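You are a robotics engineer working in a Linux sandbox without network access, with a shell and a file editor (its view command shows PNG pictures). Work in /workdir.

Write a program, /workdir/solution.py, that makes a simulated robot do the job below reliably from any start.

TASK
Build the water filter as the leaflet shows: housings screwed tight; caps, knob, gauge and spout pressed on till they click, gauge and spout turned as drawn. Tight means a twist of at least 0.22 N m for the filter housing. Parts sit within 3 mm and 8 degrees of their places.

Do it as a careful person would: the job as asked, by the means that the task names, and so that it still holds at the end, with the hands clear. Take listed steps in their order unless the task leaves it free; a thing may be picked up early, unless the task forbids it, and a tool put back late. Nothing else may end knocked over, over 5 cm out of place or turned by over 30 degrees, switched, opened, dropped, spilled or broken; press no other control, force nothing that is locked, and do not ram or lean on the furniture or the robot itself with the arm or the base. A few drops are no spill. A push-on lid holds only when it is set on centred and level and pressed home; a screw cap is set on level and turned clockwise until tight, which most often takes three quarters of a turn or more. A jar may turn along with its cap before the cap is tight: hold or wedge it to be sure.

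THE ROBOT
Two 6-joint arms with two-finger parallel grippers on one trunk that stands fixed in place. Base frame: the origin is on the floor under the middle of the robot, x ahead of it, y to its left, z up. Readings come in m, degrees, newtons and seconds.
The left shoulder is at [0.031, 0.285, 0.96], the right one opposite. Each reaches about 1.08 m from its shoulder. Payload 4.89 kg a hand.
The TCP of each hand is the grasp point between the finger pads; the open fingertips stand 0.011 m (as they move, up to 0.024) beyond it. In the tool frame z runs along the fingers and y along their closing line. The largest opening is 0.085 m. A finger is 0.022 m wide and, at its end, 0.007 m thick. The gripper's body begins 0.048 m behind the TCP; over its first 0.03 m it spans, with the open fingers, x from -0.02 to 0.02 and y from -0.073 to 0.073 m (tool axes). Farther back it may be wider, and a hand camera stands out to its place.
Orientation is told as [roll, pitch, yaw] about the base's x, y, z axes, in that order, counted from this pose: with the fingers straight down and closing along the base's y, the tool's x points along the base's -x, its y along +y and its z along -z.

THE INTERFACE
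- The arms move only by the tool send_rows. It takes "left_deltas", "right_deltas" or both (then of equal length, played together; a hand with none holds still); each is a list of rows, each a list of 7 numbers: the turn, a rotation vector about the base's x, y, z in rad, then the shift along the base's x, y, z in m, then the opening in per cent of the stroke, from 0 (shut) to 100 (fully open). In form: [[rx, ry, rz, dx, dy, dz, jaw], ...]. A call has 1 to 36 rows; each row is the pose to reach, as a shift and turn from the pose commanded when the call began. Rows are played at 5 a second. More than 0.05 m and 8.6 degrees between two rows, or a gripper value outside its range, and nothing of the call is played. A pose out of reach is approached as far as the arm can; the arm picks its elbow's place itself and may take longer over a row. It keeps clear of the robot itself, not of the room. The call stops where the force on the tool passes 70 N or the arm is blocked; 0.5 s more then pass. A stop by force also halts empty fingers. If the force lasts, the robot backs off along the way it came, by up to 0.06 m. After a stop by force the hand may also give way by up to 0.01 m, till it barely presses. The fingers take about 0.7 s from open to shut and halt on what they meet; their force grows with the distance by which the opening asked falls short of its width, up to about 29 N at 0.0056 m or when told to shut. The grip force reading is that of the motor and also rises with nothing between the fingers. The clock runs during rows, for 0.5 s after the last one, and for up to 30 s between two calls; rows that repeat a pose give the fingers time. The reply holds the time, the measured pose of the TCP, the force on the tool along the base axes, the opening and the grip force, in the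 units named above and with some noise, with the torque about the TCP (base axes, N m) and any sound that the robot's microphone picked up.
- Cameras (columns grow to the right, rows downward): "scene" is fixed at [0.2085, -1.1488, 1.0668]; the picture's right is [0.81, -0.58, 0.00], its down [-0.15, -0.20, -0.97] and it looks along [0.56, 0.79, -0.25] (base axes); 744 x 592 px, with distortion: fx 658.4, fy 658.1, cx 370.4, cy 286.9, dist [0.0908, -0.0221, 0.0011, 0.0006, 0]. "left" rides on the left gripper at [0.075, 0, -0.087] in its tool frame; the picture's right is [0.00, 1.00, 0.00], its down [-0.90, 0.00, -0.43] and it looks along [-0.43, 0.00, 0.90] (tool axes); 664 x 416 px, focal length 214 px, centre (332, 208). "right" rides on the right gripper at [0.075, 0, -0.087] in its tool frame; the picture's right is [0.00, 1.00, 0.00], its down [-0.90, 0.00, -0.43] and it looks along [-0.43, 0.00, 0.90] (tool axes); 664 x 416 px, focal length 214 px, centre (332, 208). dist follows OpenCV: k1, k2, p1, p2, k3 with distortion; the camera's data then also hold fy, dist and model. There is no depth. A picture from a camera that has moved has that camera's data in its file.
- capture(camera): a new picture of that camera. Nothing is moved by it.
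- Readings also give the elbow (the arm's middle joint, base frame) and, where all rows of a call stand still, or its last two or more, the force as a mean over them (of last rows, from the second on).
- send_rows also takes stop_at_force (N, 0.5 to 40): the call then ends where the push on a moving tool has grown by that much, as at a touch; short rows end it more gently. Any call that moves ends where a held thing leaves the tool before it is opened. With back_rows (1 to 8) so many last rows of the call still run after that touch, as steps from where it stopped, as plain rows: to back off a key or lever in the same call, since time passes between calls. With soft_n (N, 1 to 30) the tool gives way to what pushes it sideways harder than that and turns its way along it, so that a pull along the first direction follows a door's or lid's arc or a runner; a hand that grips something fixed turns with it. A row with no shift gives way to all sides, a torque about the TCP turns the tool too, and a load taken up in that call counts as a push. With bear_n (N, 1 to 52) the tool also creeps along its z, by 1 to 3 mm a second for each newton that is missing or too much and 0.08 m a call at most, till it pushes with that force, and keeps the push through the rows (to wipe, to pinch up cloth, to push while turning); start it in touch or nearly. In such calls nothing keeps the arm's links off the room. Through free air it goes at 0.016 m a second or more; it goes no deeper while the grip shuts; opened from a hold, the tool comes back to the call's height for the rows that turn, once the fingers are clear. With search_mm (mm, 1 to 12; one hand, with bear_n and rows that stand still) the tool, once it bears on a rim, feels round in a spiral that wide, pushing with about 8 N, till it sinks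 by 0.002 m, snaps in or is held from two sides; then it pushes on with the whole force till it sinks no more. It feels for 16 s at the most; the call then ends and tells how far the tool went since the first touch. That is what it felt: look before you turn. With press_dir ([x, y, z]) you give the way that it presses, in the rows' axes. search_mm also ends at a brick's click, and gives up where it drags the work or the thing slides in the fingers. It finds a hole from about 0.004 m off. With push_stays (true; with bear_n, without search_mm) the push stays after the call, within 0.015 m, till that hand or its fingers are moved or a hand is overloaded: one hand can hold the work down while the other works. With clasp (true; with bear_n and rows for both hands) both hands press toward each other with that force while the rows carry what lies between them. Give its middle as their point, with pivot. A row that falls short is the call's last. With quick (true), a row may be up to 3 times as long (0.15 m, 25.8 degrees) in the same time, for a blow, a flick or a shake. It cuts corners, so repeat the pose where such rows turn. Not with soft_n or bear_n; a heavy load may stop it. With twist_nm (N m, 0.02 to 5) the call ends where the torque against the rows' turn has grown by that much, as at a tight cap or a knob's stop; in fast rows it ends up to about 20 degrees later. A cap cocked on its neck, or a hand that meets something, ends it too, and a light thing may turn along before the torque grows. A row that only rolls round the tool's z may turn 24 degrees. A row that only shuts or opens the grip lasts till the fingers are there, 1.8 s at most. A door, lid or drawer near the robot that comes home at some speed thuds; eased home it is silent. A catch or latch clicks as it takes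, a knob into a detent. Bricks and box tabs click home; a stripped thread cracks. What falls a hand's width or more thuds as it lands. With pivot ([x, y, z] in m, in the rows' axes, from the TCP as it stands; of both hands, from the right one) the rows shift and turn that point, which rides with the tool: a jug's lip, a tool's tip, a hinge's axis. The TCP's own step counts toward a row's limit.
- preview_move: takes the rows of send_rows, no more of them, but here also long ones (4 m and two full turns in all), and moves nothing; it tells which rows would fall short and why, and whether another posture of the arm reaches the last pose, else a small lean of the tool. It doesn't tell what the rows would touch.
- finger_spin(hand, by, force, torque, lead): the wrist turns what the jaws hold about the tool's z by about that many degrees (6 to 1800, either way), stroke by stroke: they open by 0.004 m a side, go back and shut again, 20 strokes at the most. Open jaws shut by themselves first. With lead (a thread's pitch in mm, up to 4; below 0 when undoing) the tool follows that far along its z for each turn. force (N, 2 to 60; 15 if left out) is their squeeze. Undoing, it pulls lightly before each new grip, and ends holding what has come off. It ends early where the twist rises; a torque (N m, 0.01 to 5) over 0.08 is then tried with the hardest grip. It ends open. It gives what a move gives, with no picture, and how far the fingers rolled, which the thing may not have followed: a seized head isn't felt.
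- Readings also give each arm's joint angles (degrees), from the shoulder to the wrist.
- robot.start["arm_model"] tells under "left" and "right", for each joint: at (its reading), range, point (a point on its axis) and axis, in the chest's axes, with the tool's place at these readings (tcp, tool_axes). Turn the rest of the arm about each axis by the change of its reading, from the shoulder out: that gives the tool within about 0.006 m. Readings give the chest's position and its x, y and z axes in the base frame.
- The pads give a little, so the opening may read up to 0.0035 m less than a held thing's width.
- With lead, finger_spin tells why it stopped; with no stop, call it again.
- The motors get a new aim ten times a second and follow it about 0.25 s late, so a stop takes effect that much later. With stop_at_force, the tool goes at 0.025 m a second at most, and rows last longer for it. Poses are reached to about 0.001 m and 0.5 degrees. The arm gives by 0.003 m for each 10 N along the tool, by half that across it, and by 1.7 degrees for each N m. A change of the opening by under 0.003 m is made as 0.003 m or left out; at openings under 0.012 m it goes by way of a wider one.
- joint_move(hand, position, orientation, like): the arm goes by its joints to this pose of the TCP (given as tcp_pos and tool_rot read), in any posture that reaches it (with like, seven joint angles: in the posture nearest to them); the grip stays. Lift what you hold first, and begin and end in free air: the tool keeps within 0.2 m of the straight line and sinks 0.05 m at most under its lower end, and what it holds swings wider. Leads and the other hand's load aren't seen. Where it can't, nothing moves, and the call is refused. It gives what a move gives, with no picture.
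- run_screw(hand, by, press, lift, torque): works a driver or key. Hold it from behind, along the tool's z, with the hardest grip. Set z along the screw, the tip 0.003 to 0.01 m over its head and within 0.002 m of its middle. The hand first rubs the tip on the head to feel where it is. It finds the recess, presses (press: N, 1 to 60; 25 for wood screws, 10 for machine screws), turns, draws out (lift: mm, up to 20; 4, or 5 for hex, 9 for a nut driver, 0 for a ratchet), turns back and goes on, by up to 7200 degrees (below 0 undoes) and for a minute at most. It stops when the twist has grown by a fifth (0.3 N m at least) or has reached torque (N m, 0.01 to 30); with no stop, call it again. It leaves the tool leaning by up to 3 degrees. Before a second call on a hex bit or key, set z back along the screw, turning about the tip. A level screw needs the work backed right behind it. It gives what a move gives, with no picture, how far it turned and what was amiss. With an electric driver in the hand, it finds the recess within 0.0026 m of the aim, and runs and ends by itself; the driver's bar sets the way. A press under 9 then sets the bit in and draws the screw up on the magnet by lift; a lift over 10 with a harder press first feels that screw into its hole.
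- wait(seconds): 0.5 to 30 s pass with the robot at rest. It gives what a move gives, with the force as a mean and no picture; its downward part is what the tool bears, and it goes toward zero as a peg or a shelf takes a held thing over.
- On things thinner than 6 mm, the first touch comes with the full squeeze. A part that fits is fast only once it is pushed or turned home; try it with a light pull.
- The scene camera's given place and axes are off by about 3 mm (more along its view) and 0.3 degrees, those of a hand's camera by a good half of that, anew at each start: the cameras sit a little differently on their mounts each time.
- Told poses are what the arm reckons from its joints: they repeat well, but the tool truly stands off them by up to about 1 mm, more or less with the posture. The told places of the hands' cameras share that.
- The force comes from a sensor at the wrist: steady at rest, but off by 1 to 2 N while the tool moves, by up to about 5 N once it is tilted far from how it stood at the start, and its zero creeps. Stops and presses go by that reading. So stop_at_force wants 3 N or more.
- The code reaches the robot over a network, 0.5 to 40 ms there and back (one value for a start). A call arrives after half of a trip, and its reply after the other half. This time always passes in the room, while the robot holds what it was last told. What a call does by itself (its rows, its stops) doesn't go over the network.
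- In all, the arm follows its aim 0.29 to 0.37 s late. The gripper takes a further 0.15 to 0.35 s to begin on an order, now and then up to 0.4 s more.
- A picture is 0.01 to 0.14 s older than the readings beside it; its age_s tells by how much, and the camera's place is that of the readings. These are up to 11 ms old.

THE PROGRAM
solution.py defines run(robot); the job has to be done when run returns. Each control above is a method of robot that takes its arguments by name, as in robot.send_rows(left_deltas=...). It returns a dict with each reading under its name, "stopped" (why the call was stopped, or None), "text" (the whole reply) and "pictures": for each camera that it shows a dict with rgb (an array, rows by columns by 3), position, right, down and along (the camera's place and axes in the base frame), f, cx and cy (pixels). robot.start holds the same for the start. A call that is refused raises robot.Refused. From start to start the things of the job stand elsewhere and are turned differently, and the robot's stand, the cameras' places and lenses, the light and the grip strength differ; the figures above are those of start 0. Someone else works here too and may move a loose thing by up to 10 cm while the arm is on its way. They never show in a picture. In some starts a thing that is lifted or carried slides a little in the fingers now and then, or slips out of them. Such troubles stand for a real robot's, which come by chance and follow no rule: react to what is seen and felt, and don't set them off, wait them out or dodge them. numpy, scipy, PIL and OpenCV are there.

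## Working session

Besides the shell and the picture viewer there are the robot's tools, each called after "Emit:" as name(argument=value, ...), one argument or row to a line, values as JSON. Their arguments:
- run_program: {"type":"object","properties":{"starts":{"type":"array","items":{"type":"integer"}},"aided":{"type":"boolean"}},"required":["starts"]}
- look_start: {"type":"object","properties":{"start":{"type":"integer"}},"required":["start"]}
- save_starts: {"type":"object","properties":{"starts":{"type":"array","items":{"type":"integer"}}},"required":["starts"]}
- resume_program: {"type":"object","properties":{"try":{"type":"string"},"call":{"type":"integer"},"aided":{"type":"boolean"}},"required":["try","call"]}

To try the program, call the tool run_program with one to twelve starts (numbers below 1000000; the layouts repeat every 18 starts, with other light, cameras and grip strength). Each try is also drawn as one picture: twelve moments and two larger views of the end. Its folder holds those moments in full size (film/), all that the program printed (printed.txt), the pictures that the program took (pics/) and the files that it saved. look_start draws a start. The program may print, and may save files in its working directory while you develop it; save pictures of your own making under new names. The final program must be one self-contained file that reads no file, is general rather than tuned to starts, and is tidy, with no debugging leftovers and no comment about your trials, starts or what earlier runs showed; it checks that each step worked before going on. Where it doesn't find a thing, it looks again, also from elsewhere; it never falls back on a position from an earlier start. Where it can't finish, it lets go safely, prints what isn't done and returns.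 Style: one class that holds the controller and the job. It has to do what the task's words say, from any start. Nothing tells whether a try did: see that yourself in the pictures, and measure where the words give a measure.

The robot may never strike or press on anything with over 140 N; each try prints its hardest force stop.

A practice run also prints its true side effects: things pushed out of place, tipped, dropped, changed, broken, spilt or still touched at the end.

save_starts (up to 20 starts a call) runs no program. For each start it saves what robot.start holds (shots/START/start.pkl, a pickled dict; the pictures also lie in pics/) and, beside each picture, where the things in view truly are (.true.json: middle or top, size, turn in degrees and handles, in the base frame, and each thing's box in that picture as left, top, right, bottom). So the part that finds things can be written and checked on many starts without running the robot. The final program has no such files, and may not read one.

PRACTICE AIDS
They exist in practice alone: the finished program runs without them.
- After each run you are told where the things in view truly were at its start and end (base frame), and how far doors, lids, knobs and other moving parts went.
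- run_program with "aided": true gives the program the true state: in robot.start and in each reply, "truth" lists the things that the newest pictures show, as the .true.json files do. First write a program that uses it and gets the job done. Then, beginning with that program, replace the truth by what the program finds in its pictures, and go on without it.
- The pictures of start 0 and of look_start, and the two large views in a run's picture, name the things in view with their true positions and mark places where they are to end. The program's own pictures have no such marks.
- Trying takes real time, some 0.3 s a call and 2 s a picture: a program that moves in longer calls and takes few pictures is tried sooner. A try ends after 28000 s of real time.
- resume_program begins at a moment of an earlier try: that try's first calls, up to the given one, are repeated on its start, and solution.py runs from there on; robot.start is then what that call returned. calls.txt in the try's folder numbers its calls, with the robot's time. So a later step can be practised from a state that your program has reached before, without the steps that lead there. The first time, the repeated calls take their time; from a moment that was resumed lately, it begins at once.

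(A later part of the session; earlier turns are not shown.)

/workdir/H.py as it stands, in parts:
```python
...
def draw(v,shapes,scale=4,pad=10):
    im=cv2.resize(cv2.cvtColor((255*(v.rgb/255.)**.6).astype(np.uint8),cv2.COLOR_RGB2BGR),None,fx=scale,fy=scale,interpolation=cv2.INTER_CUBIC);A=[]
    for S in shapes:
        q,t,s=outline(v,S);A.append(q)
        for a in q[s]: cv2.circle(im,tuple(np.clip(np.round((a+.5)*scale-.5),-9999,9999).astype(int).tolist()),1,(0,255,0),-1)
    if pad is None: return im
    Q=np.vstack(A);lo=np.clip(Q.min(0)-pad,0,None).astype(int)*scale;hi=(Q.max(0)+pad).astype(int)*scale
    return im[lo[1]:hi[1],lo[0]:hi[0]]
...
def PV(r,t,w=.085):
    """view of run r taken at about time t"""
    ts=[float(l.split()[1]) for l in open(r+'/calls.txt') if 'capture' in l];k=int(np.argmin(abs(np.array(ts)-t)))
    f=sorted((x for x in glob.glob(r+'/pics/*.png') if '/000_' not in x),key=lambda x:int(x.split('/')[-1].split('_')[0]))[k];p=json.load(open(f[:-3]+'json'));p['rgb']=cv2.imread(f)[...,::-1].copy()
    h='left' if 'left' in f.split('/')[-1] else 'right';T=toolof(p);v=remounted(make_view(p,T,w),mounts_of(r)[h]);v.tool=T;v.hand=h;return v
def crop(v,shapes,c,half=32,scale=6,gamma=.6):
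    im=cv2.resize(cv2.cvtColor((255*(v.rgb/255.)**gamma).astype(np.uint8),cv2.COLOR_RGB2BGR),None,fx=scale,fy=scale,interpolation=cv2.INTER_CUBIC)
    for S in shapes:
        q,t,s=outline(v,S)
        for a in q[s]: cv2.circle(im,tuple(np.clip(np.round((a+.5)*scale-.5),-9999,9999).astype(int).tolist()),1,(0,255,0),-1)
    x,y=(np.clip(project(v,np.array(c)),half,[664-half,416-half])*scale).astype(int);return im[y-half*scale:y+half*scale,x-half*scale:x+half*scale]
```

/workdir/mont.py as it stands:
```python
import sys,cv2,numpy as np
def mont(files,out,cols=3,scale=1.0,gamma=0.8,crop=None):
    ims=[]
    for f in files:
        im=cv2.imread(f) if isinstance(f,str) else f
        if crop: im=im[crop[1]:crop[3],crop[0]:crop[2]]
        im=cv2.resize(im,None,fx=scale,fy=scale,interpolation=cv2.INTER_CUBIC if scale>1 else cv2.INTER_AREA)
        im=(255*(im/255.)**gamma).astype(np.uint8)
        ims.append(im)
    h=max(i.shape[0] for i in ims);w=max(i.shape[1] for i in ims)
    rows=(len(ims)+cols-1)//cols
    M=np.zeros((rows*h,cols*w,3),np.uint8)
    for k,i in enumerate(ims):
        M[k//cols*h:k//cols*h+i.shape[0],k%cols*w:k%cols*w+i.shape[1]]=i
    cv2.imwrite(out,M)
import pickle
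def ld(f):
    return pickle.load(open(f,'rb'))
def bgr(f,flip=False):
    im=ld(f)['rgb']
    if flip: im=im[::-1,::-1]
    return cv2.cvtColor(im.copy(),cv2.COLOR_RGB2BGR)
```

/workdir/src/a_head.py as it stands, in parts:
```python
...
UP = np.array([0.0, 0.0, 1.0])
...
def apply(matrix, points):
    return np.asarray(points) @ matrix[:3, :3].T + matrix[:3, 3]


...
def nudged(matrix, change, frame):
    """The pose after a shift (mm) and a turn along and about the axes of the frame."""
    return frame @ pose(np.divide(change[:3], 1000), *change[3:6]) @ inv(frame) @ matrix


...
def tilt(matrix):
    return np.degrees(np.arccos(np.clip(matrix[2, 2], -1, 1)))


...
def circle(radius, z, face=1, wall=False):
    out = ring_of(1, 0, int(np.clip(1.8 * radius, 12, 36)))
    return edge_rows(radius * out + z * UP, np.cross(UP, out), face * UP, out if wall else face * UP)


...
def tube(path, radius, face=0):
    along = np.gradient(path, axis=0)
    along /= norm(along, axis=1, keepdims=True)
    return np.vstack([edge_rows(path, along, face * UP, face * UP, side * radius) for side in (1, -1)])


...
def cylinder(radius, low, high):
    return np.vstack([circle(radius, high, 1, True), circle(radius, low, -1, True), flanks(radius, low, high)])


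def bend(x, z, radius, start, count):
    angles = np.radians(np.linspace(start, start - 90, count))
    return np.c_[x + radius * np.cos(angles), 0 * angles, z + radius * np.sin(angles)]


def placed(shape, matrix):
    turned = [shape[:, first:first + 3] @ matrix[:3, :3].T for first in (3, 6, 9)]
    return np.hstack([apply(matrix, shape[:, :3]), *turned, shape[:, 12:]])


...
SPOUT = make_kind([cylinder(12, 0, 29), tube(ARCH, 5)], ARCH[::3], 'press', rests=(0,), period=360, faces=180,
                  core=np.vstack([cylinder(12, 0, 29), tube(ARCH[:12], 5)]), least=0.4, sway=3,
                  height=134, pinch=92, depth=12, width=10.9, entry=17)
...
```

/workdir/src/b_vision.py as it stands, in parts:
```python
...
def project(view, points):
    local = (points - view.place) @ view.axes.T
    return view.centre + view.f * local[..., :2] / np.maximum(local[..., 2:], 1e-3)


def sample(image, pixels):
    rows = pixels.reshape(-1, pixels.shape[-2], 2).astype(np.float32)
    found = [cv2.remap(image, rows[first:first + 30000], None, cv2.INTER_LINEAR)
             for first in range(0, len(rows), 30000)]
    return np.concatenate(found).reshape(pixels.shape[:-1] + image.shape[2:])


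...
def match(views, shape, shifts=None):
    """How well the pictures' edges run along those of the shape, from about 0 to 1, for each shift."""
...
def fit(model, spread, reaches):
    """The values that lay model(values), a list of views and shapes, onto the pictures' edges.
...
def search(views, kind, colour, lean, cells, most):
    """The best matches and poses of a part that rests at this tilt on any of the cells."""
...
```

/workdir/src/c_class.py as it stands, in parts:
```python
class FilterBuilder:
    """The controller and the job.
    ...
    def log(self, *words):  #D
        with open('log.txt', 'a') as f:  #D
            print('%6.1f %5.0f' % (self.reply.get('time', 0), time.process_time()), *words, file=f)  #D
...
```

View /workdir/m.png

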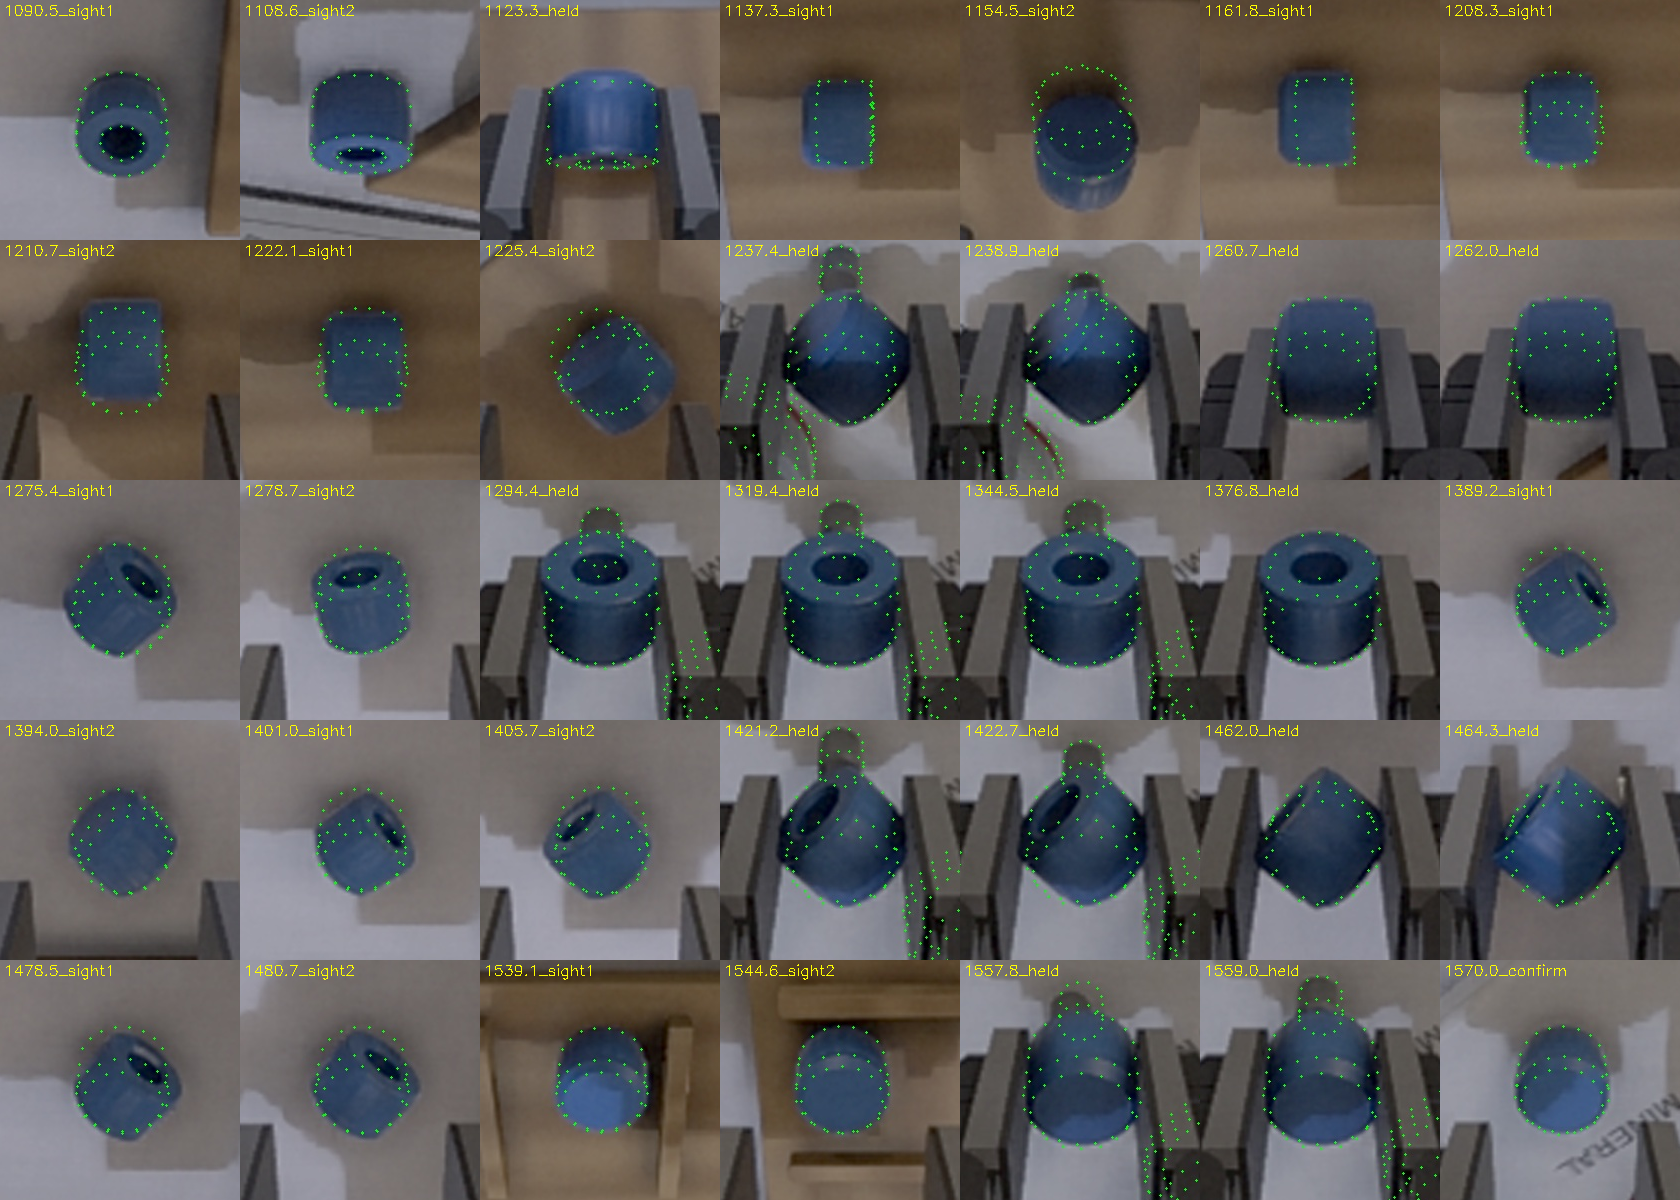

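```bash
cd /workdir && grep -B3 -A3 "left the tool" runs/01[6-9]_*/log.txt | grep -v "^--" | cut -c6-175 | grep "width\|left the\|found\|sight1\|held 0" | head -50; python3 - <<'E'
import glob,re,collections,pickle,numpy as np
D=collections.defaultdict(list)
for f in sorted(glob.glob('runs/019_*/log.txt')):
    for l in open(f):
        if '== ' in l: n=l.split('== ')[1].strip().strip(' 123').split()[-1]
        m=re.search(r' width (\S+) \[',l)
        if m: D[n].append(round(float(m[1])*1000,1))
for n in D: print(n,sorted(collections.Counter(D[n]).items()))
for r in sorted(glob.glob('runs/019_*')):
    P=[]
    for k in sorted(glob.glob(r+'/k_*.pkl')):
        t=[x for x in pickle.load(open(k,'rb'))['truth'] or [] if 'filter base' in x['name']]
        if t: P.append([*np.array(t[0]['centre'][:2])*1000,t[0]['yaw']])
    P=np.array(P);print(r,P[-1]-P[0],abs(np.diff(P,axis=0)).max(0))
E
grep -c "no longer\|search " runs/01[6-9]_*/log.txt | tr '\n' ' '
```

```text
017_start15/log.txt-  74.4    16    sight1 0.75 [ 608.4 -404.4  728.5] tilt 0.0 yaw -0.0 err [ 0.4 -0.4  0.5] yaw 0 tilt 0
017_start15/log.txt-  78.7    16    width 0.0068 [-0.4, 0.2, 0.6]
017_start15/log.txt:  80.0    16    * None stopped in row 4 (right hand): the held thing left the tool; the commanded pose is now the measured one
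018_start0/log.txt-  81.5    19    sight1 0.74 [ 667.6 -350.6  728.5] tilt 0.0 yaw -0.0 err [ 0.6 -0.6  0.5] yaw 5 tilt 0
018_start0/log.txt-  86.4    19    width 0.0067 [0.4, 0.2, 0.2]
018_start0/log.txt:  87.5    19    * None stopped in row 4 (right hand): the held thing left the tool; the commanded pose is now the measured one
018_start0/log.txt- 264.6    25    sight1 0.71 [694.7 333.2 764. ] tilt 0.0 yaw -0.0 err [0.7 1.2 0. ] yaw -179 tilt 0
018_start0/log.txt- 271.8    25    width 0.0329 [0.5, 0.2, 0.0]
018_start0/log.txt: 277.9    25    * thud stopped in row 9 (left hand): the held thing left the tool; the commanded pose is now the measured one
018_start0/log.txt-1047.7    38    sight1 0.67 [ 623.  -672.4  718.6] tilt 0.0 yaw -0.0 
018_start0/log.txt-1052.8    38    width 0.0215 [0.5, 0.3, 0.0]
018_start0/log.txt:1059.5    39    * None stopped in row 13 (right hand): the held thing left the tool; the commanded pose is now the measured one
018_start15/log.txt- 124.6    19    sight1 0.74 [ 608.5 -576.2  728.5] tilt 0.0 yaw -0.0 err [ 0.5 -0.2  0.5] yaw 0 tilt 0
018_start15/log.txt: 129.2    19    * None stopped in row 2 (right hand): the held thing left the tool; the commanded pose is now the measured one
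018_start15/log.txt- 129.2    19    width 0.0 [-0.3, -0.2, 0.0]
018_start16/log.txt-  81.3    20    sight1 0.75 [ 708.  -353.9  728.5] tilt 0.0 yaw -0.0 err [-0.   0.1  0.5] yaw 0 tilt 0
018_start16/log.txt:  85.8    20    * None stopped in row 2 (right hand): the held thing left the tool; the commanded pose is now the measured one
018_start16/log.txt-  85.8    20    width 0.0 [0.2, -0.7, 0.1]
018_start16/log.txt-  94.2    20    sight1 0.75 [ 706.7 -343.7  728.5] tilt 0.0 yaw -0.0 err [-0.3  0.3  0.5] yaw -5 tilt 0
018_start16/log.txt:  98.7    20    * None stopped in row 2 (right hand): the held thing left the tool; the commanded pose is now the measured one
018_start16/log.txt-  98.7    20    width 0.0 [0.0, -1.0, 0.1]
018_start16/log.txt- 134.1    21    sight1 0.76 [ 707.7 -440.3  728.5] tilt 0.0 yaw -0.0 err [-0.3 -0.3  0.5] yaw 0 tilt 0
018_start16/log.txt: 138.6    21    * None stopped in row 2 (right hand): the held thing left the tool; the commanded pose is now the measured one
018_start16/log.txt- 138.6    21    width 0.0 [0.0, -0.7, 0.4]
018_start16/log.txt- 147.2    22    sight1 0.75 [ 707.3 -432.8  728.5] tilt 0.0 yaw -0.0 err [0.3 0.2 0.5] yaw 1 tilt 0
018_start16/log.txt- 151.7    22    width 0.0067 [-0.6, -1.0, 0.6]
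018_start16/log.txt: 152.8    22    * None stopped in row 4 (right hand): the held thing left the tool; the commanded pose is now the measured one
018_start16/log.txt- 189.9    24    sight1 0.77 [ 702.4 -402.9  728.5] tilt 0.0 yaw -0.0 err [-0.6  0.1  0.5] yaw -63 tilt 0
018_start16/log.txt- 194.4    24    width 0.0067 [-0.7, -0.8, 1.3]
018_start16/log.txt: 199.8    24    * None stopped in row 14 (right hand): the held thing left the tool; the commanded pose is now the measured one
018_start2/log.txt- 259.6    29    sight1 0.75 [ 755.2 -438.2  728.5] tilt 0.0 yaw -0.0 err [ 0.2 -0.2  0.5] yaw 0 tilt 0
018_start2/log.txt- 264.0    29    width 0.0065 [-0.2, 0.0, 0.8]
018_start2/log.txt: 265.4    29    * None stopped in row 4 (right hand): the held thing left the tool; the commanded pose is now the measured one
019_start13/log.txt-1061.4    39    width 0.0301 [-0.8, -0.8, 0.0]
019_start13/log.txt:1065.7    39    * None stopped in row 5 (right hand): the held thing left the tool; the comma
019_start16/log.txt- 407.0    40    width 0.0541 [0.1, 0.2, -0.2]
019_start16/log.txt: 412.3    40    * thud stopped in row 5 (left hand): the held thing left the tool; the comman
019_start16/log.txt-1485.9   107    width 0.0259 [0.2, 0.4, 1.1]
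019_start16/log.txt:1492.0   107    * None stopped in row 9 (right hand): the held thing left the tool; the comma
019_start9/log.txt-  84.5    17    width 0.0069 [-0.6, -0.2, 0.7]
019_start9/log.txt:  90.1    17    * None stopped in row 12 (right hand): the held thing left the tool; the comm
seal [(6.7, 15), (6.8, 15), (6.9, 4)]
cartridge [(32.6, 6), (32.7, 6), (32.8, 9), (32.9, 12)]
ring [(35.8, 3), (35.9, 6), (36.0, 21), (36.1, 3)]
housing [(52.4, 1), (52.5, 1), (52.7, 10), (52.8, 20), (52.9, 3), (53.0, 4), (53.1, 22), (53.2, 15), (53.3, 16), (53.5, 3), (53.6, 54), (53.7, 6), (53.8, 9), (53.9, 19), (54.0, 52), (54.1, 39)]
cap [(16.8, 1), (21.5, 3), (21.6, 8), (21.7, 7), (21.8, 7), (22.0, 4), (22.1, 9), (25.6, 2), (25.9, 1)]
gauge [(33.4, 1), (33.5, 2), (33.6, 5), (33.7, 3)]
knob [(29.4, 1), (29.5, 2), (29.6, 3), (30.0, 4), (30.1, 2)]
tray [(53.9, 2), (54.0, 5), (54.1, 4)]
grid [(11.8, 1), (11.9, 2), (12.0, 8), (12.1, 2), (12.2, 2)]
spout [(10.6, 1), (10.7, 1), (10.8, 2), (10.9, 8)]
runs/019_start0 [1. 0. 0.] [1. 0. 0.]
runs/019_start1 [ 1.  0. -1.] [1. 0. 1.]
runs/019_start11 [1. 0. 0.] [1. 1. 0.]
runs/019_start13 [-1.  0.  0.] [1. 0. 0.]
runs/019_start15 [ 0. -2.  0.] [1. 2. 0.]
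runs/019_start16 [  3. -14.   0.] [3. 6. 1.]
runs/019_start17 [-1.  0.  1.] [1. 1. 1.]
runs/019_start2 [-1.  3.  0.] [1. 1. 0.]
runs/019_start3 [0. 0. 0.] [0. 0. 0.]
runs/019_start5 [ 1.  0. -1.] [1. 1. 1.]
runs/019_start7 [-3.  0.  0.] [1. 1. 0.]
runs/019_start9 [0. 0. 0.] [0. 0. 0.]
runs/017_start0/log.txt:14 runs/017_start15/log.txt:15 runs/018_start0/log.txt:33 runs/018_start15/log.txt:22 runs/018_start16/log.txt:39 runs/018_start2/log.txt:48 runs/019_start0/log.txt:15 runs/019_start1/log.txt:16 runs/019_start11/log.txt:14 runs/019_start13/log.txt:20 runs/019_start15/log.txt:15 runs/019_start16/log.txt:25 runs/019_start17/log.txt:14 runs/019_start2/log.txt:15 runs/019_start3/log.txt:14 runs/019_start5/log.txt:14 runs/019_start7/log.txt:19 runs/019_start9/log.txt:20 
```

```bash
cd /workdir && python3 - <<'E'
from H import *
ims=[]
for s in (0,1,3,5):
    for f in sorted(glob.glob(f'runs/019_start{s}/d_*spout*.jpg'))[:5]:
        if 'held' in f or 'sight2' in f: continue
        im=cv2.imread(f)[30:470,30:470].copy();cv2.putText(im,f.split('d_')[-1][:-4],(3,15),0,.5,(0,255,255),1);ims.append(im)
ims=ims[:8]
cv2.imwrite('m.png',np.vstack([np.hstack(ims[i:i+4]) for i in range(0,len(ims),4)]))
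E
grep -h -A16 "== spout" runs/019_start{0,1,2,3,5,11,15,17}/log.txt | grep "confirm" | cut -c1-110; ls start0/pics; ls v | head -50
```

```text
1229.8    48    confirm 0.27 [ 809.1 -228.1  805. ] tilt 0.1 yaw 176.5 
1135.5    47    confirm 0.29 [ 728.3 -293.2  805.1] tilt 0.3 yaw 176.7 
1290.2    64    confirm 0.36 [ 904.3 -239.5  805.1] tilt 0.2 yaw 178.9 
1110.6    43    confirm 0.32 [ 805.3 -184.2  805.1] tilt 0.1 yaw -179.6 
1111.4    43    confirm 0.33 [ 760.9 -228.9  805. ] tilt 0.2 yaw -175.5 
1226.0    44    confirm 0.25 [ 784.7 -286.4  805. ] tilt 0.4 yaw -174.5 
1228.3    44    confirm 0.33 [ 784.6 -286.3  805.4] tilt 0.1 yaw -174.2 
1243.0    71    confirm 0.27 [ 784.2 -293.   805.1] tilt 0.2 yaw -178.5 
1119.2    43    confirm 0.36 [ 745.1 -146.5  805. ] tilt 0.2 yaw -179.2 
000_left.json
000_left.png
000_right.json
000_right.png
000_scene.json
000_scene.png
a.png
b.png
c.png
```

View /workdir/m.png

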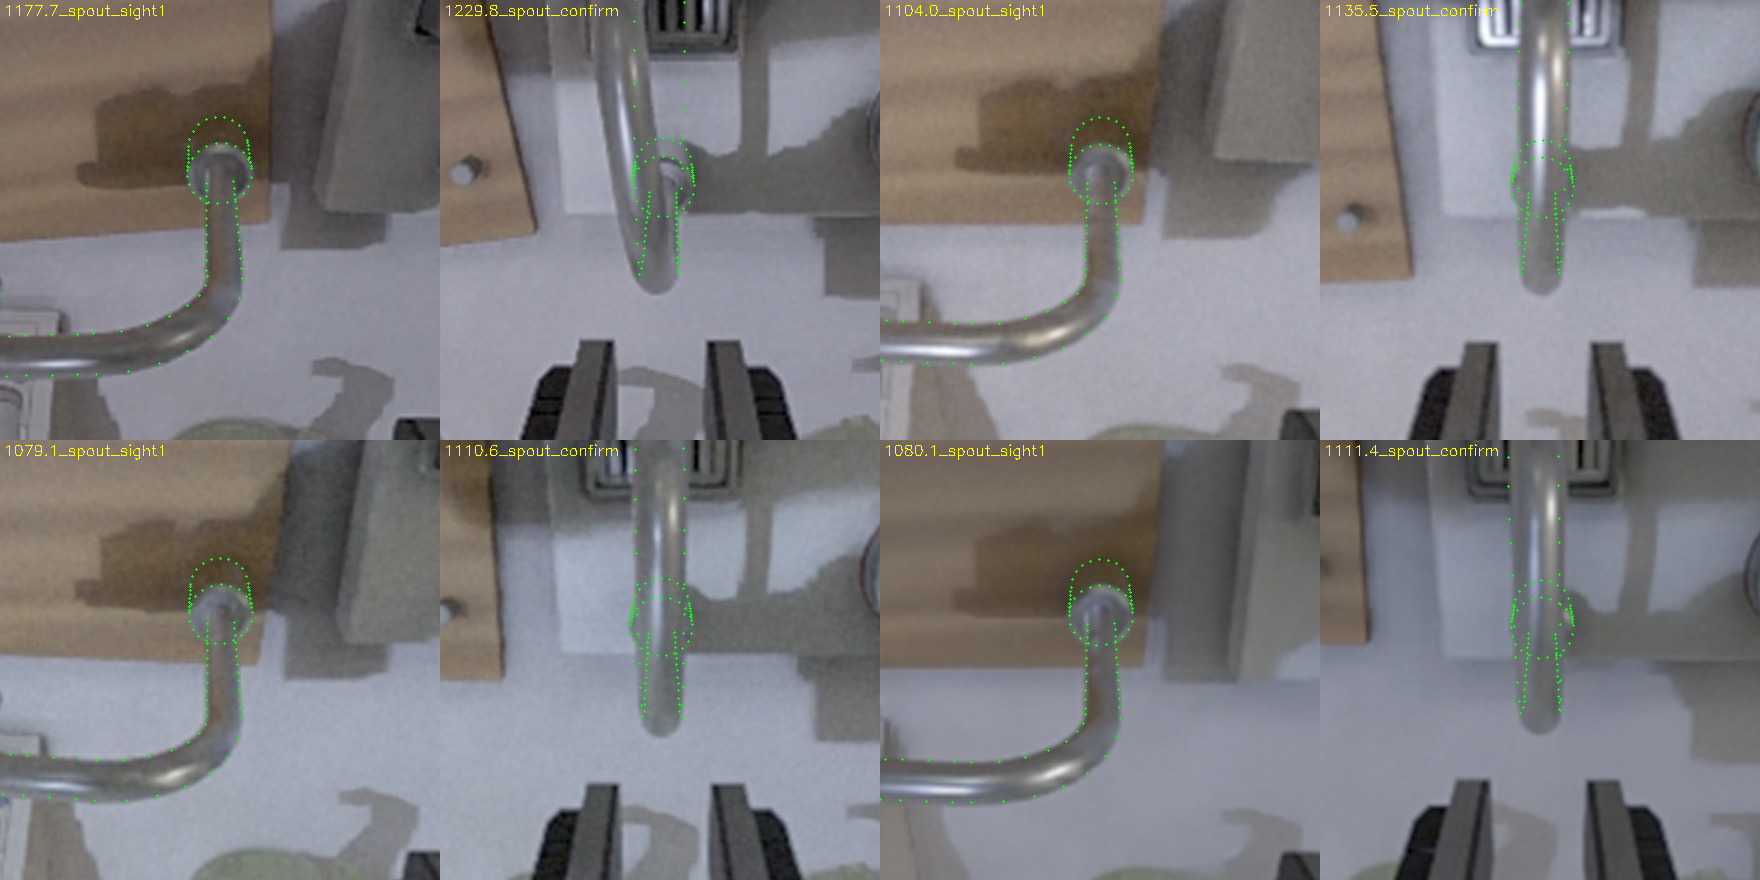

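```bash
cd /workdir && grep -A16 "== spout" runs/019_start0/log.txt | cut -c1-150; tail -22 runs/019_start0/calls.txt | cut -c1-220; python3 - <<'E'
from H import *
ims=[]
for r,t in (('0','1199.2'),('0','1229.8')):
    r='runs/019_start'+r
    k=ld(f'{r}/k_{t}.pkl');v=PV(r,float(t),k['width']);p=k['parts'][-1]
    P=k['tool']@inv(p['grip']) if k['held'] else p['pose']
    print(k['tool'].round(3))
    ims.append(draw(v,[placed(SPOUT.shape,P)],3,None)[150:1000,600:1400])
cv2.imwrite('m.png',np.hstack(ims))
E
```

```text
1175.4    47 == spout
1177.7    47    sight1 0.54 [ 810.3 -319.5  786. ] tilt 2.7 yaw -85.8 
1177.7    47    plan right cost 1.0 lean 0 yaw 94 -> -3 [  0.    0.  104.6] gaps 100 49
1182.4    47    sight2 0.53 [ 810.  -319.5  786. ] tilt 2.7 yaw -85.4 
1190.1    47    width 0.0107 [-0.1, 0.8, -0.7]
1199.2    48    held 0.11 [ 808.8 -228.3  834.8] tilt 0.4 yaw 177.4 
1199.2    48       in hand [-0.8  0.  -0.3] 0.3 deg
1199.2    48    base [ 0.1 -0.2] 0.33 [769.2 -91.4 736. ] tilt 0.0 yaw -92.6 err [ 1.2 -0.4  0. ] yaw -93 tilt 0
1202.5    48    * None stopped in row 7 (right hand): the force on the tool changed by as muc
1202.5    48    lowered: short 15.3 [0.0, 0.6, -1.6]
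1221.0    48    searched: short -0.6 [1.1, 0.1, 8.7]
1223.3    48    * snap None
1223.3    48    pressed 18 short -1.8 [-2.3, -1.4, 16.9] True
1229.8    48    confirm 0.27 [ 809.1 -228.1  805. ] tilt 0.1 yaw 176.5 
1233.8    48 END []
549 1177.7 s send_rows
550 1177.7 s capture
551 1182.4 s send_rows
552 1182.5 s capture
553 1183.7 s send_rows
554 1188.4 s send_rows
555 1190.1 s send_rows
556 1191.6 s send_rows
557 1193.2 s send_rows
558 1197.9 s send_rows
559 1199.2 s send_rows
560 1199.2 s capture
561 1200.5 s send_rows
562 1202.5 s send_rows
563 1221.0 s send_rows
564 1223.3 s send_rows
565 1224.4 s send_rows
566 1225.5 s send_rows
567 1227.5 s send_rows
568 1229.8 s send_rows
569 1229.8 s capture
570 1233.8 s send_rows
[[-1.    0.05  0.    0.81]
 [ 0.05  1.    0.   -0.23]
 [-0.    0.   -1.    0.87]
 [-0.    0.   -0.    1.  ]]
[[-1.    0.05  0.    0.81]
 [ 0.05  1.   -0.01 -0.23]
 [-0.   -0.01 -1.    0.92]
 [-0.    0.   -0.    1.  ]]
```

View /workdir/m.png

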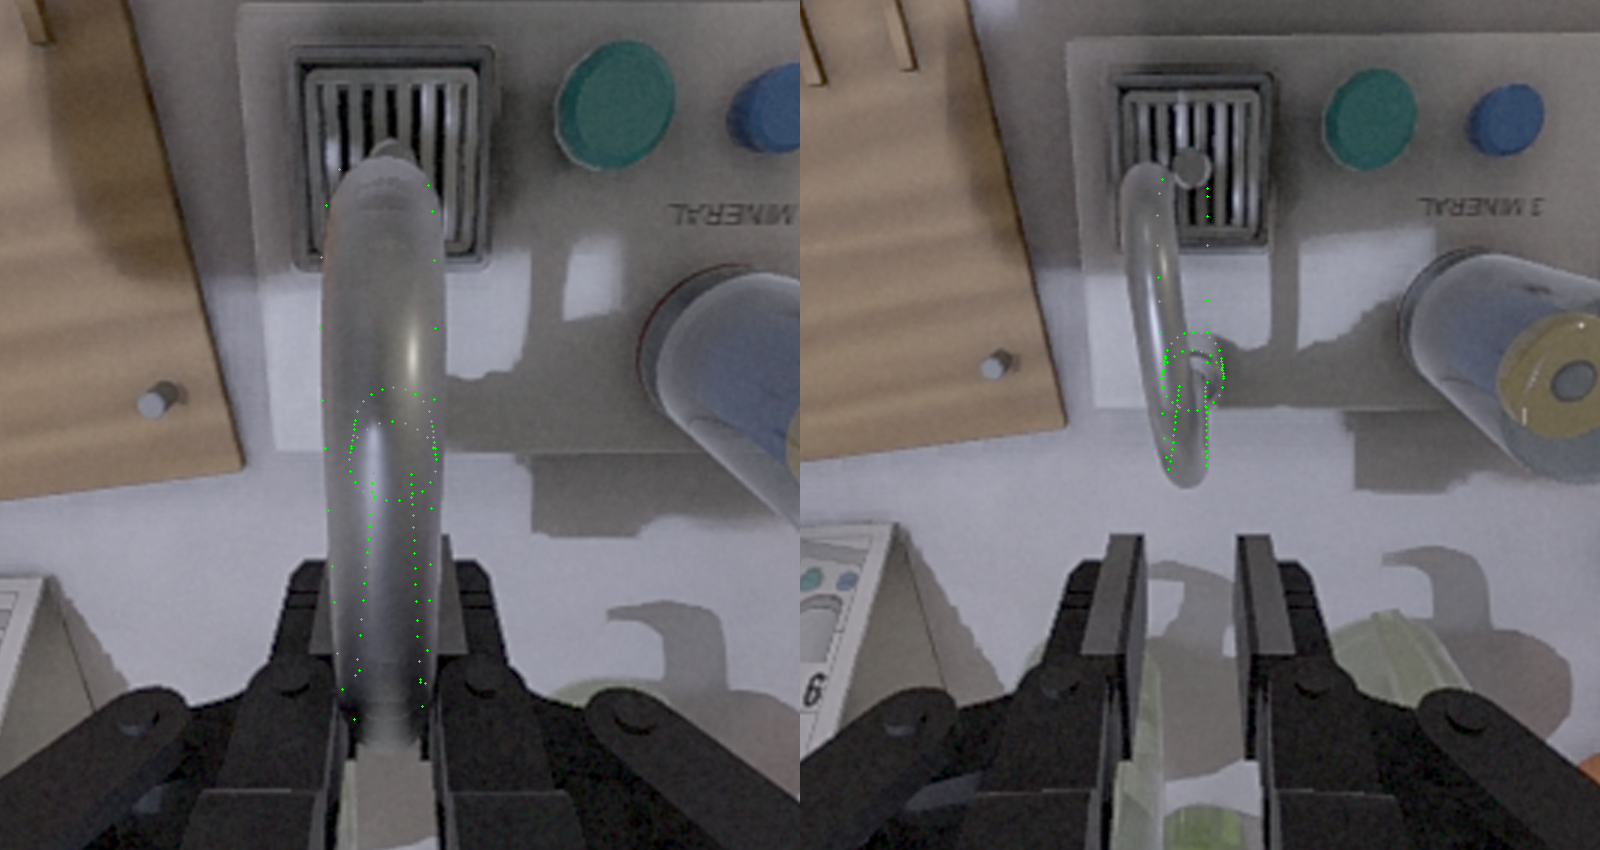

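```bash
cd /workdir && cat >> H.py <<'E'
def KV(r,t):
    """state and view of run r (name like 019_start0) at time t"""
    r='/workdir/runs/'+r;fs=glob.glob(r+'/k_*.pkl');f=min(fs,key=lambda f:abs(float(f.split('k_')[-1][:-4])-t))
    k=ld(f);v=PV(r,float(f.split('k_')[-1][:-4]),k['width']);return k,v
def times(r,part,tag):
    return [float(f.split('d_')[-1].split('_')[0]) for f in sorted(glob.glob(f'/workdir/runs/{r}/d_*_{part}_{tag}*.jpg'))]
def BLD(r,k):
    B=FilterBuilder(Record(start={}));B.log=lambda *a:print(*a);B.truth=k['truth']
    for p,q in zip(B.parts,k['parts']): vars(p).update(q)
    for n in ('base','back','homes','rails','hand','mounts'): setattr(B,n,k[n])
    B.ground=np.load(f'/workdir/runs/{r}/ground.npy');return B
E
python3 - <<'E'
from H import *
ims=[]
for s in (1,3):
    r=f'019_start{s}'
    for tag in ('sight1','sight2'):
        k,v=KV(r,times(r,'spout',tag)[0]);p=k['parts'][-1]
        k2,_=KV(r,times(r,'spout','held')[0]);P=k2['parts'][-1]['pose']
        ims.append(crop(v,[placed(SPOUT.shape,P)],apply(P,[.03,0,.09]),100,4))
cv2.imwrite('m.png',np.vstack([np.hstack(ims[:2]),np.hstack(ims[2:])]))
E
```

```text
(no output)
```

View /workdir/m.png

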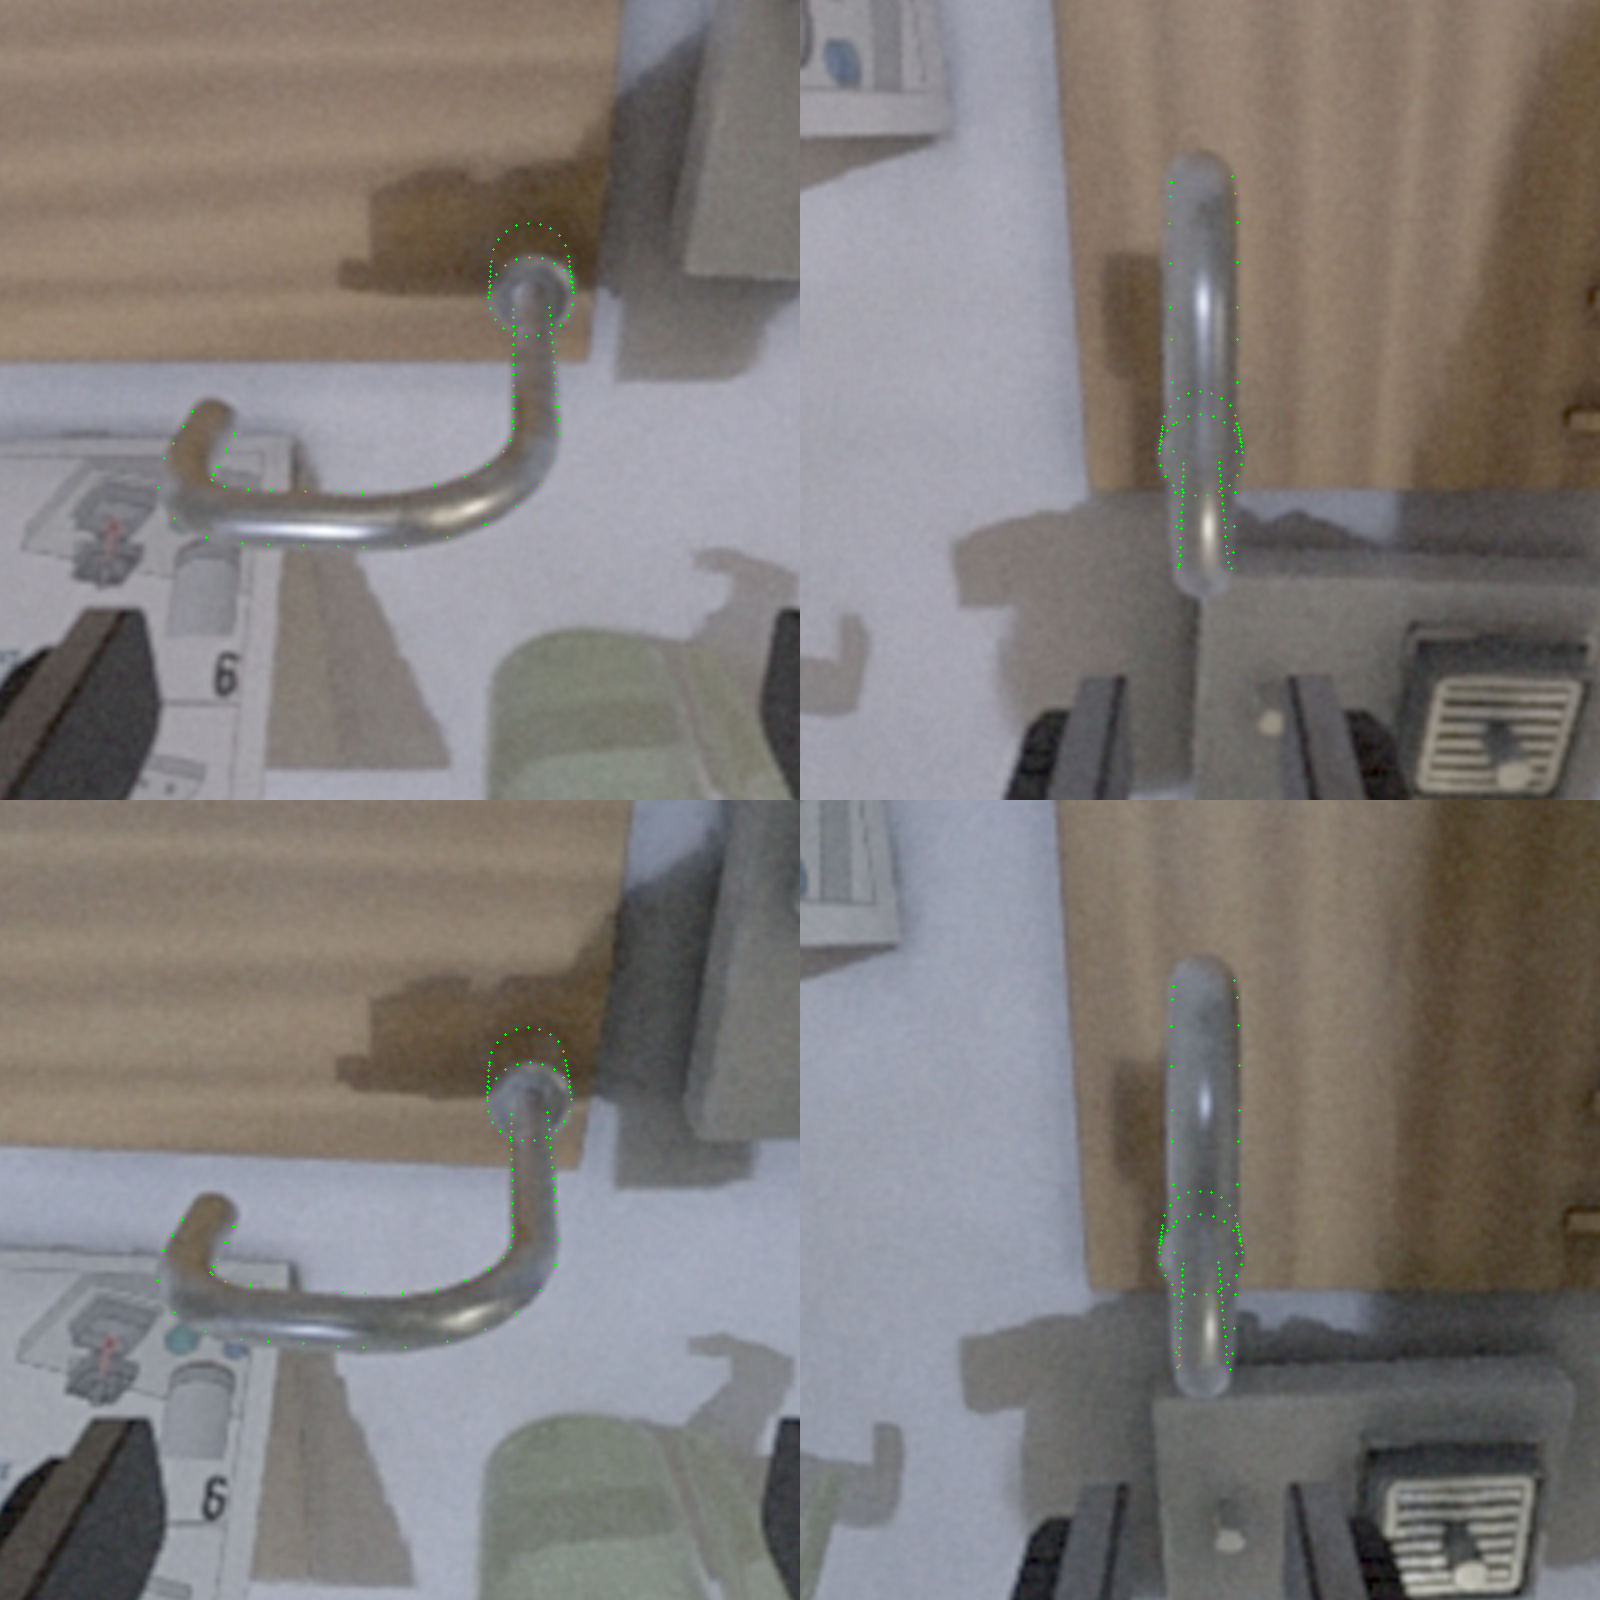

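```bash
cd /workdir && cat > t13.py <<'E'
from H import *
def spout(q):
    r,r1,top,reach,r2,end,fr,fh=np.array([5.4,32.6,134,70.4,15.8,97,12,29])+q
    A=np.vstack([np.linspace(37,top-r1-4,12)[:,None]*UP,bend(r1,top-r1,r1,180,14),np.linspace([r1+3,0,top],[reach-r2-3,0,top],5),bend(reach-r2,top-r2,r2,90,8),np.linspace([reach,0,top-r2-3],[reach,0,end+2],5)])
    c=circle(5.4,0,-1,True);c[:,:3]*=r/5.4;c[:,:3]+=[reach/1000,0,end/1000]
    f=cylinder(12,0,29);f[:,:2]*=fr/12;f[:,12]*=fr/12;f[:,2]*=fh/29
    return np.vstack([tube(A,r),c]),f
D=[]
for s in (0,1,2,3,5,11,13,15,16,17):
    r=f'019_start{s}';k2,_=KV(r,times(r,'spout','held')[0]);P=k2['parts'][-1]['pose']
    vs=[KV(r,times(r,'spout','sight1')[0])[1]]
    for f in sorted(glob.glob(f'runs/{r}/k_*.pkl')):
        t=float(f.split('k_')[-1][:-4]);k=ld(f)
        if 60<t<times(r,'spout','sight1')[0]-1 and k['held'] is None:
            c=apply(k['tool'],[.075,0,-.087]);d=apply(P,[.03,0,.08])-c
            if norm(d)<.24:
                v=KV(r,t)[1];px=project(v,apply(P,SPOUT.hull))
                if sample(v.free,px[None]).mean()>.9: vs.append(v)
    vs=vs[:5];print(s,len(vs),end='; ');D.append((P,vs))
n=len(D)
def model(x):
    S=np.vstack(spout(x[:8]));out=[]
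    for i,(P,vs) in enumerate(D):
        m=placed(S,nudged(P,x[8+6*i:14+6*i],P));out+=[(v,m) for v in vs]
    return out
x=fit(model,[.5,4,3,3,4,5,.5,2]+[2,2,.3,2,2,3]*n,(5,4,3,2,1.5))
print();print(np.array([5.4,32.6,134,70.4,15.8,97,12,29])+x[:8])
for i,(P,vs) in enumerate(D):
    Q=nudged(P,x[8+6*i:14+6*i],P);print(x[8+6*i:14+6*i],'tilt %.1f'%tilt(Q),match(vs,placed(np.vstack(spout(x[:8])),Q)),match(vs,placed(SPOUT.shape,P)))
ims=[crop(v,[m],m[:,:3].mean(0),80,3) for v,m in model(x)[:12]]
cv2.imwrite('m.png',np.vstack([np.hstack(ims[i:i+4]) for i in (0,4)]))
E
time python3 t13.py
```

```text
0 3; 1 3; 2 2; 3 2; 5 2; 11 2; 13 3; 15 3; 16 5; 17 2; 
[  5.23  33.62 135.53  69.99  17.56 100.95  11.98  29.53]
[-0.45  0.28  0.07  0.4   0.23  0.18] tilt 2.9 [0.62] [0.59]
[-0.45 -0.78 -0.02 -0.3   0.44 -0.07] tilt 3.1 [0.56] [0.51]
[-0.1   0.04  0.08  0.69 -0.11  0.74] tilt 3.0 [0.64] [0.57]
[-0.4  -0.23 -0.03  0.03  0.22  0.11] tilt 3.0 [0.61] [0.56]
[-0.09  0.03  0.02  0.45  0.03  0.69] tilt 3.2 [0.62] [0.57]
[-0.03  0.02  0.02  0.51  0.14  0.85] tilt 3.1 [0.58] [0.53]
[0.11 0.29 0.1  0.66 0.07 0.69] tilt 3.0 [0.66] [0.64]
[ 0.34  0.83 -0.21  0.93 -0.16  0.88] tilt 2.8 [0.55] [0.52]
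[-1.48 -0.71 -0.08 -0.37  0.91 -0.01] tilt 3.2 [0.62] [0.56]
[ 0.06 -0.09  0.17  0.42  0.    0.43] tilt 3.0 [0.58] [0.55]
real	0m16.856s
user	0m15.415s
sys	0m0.803s
```

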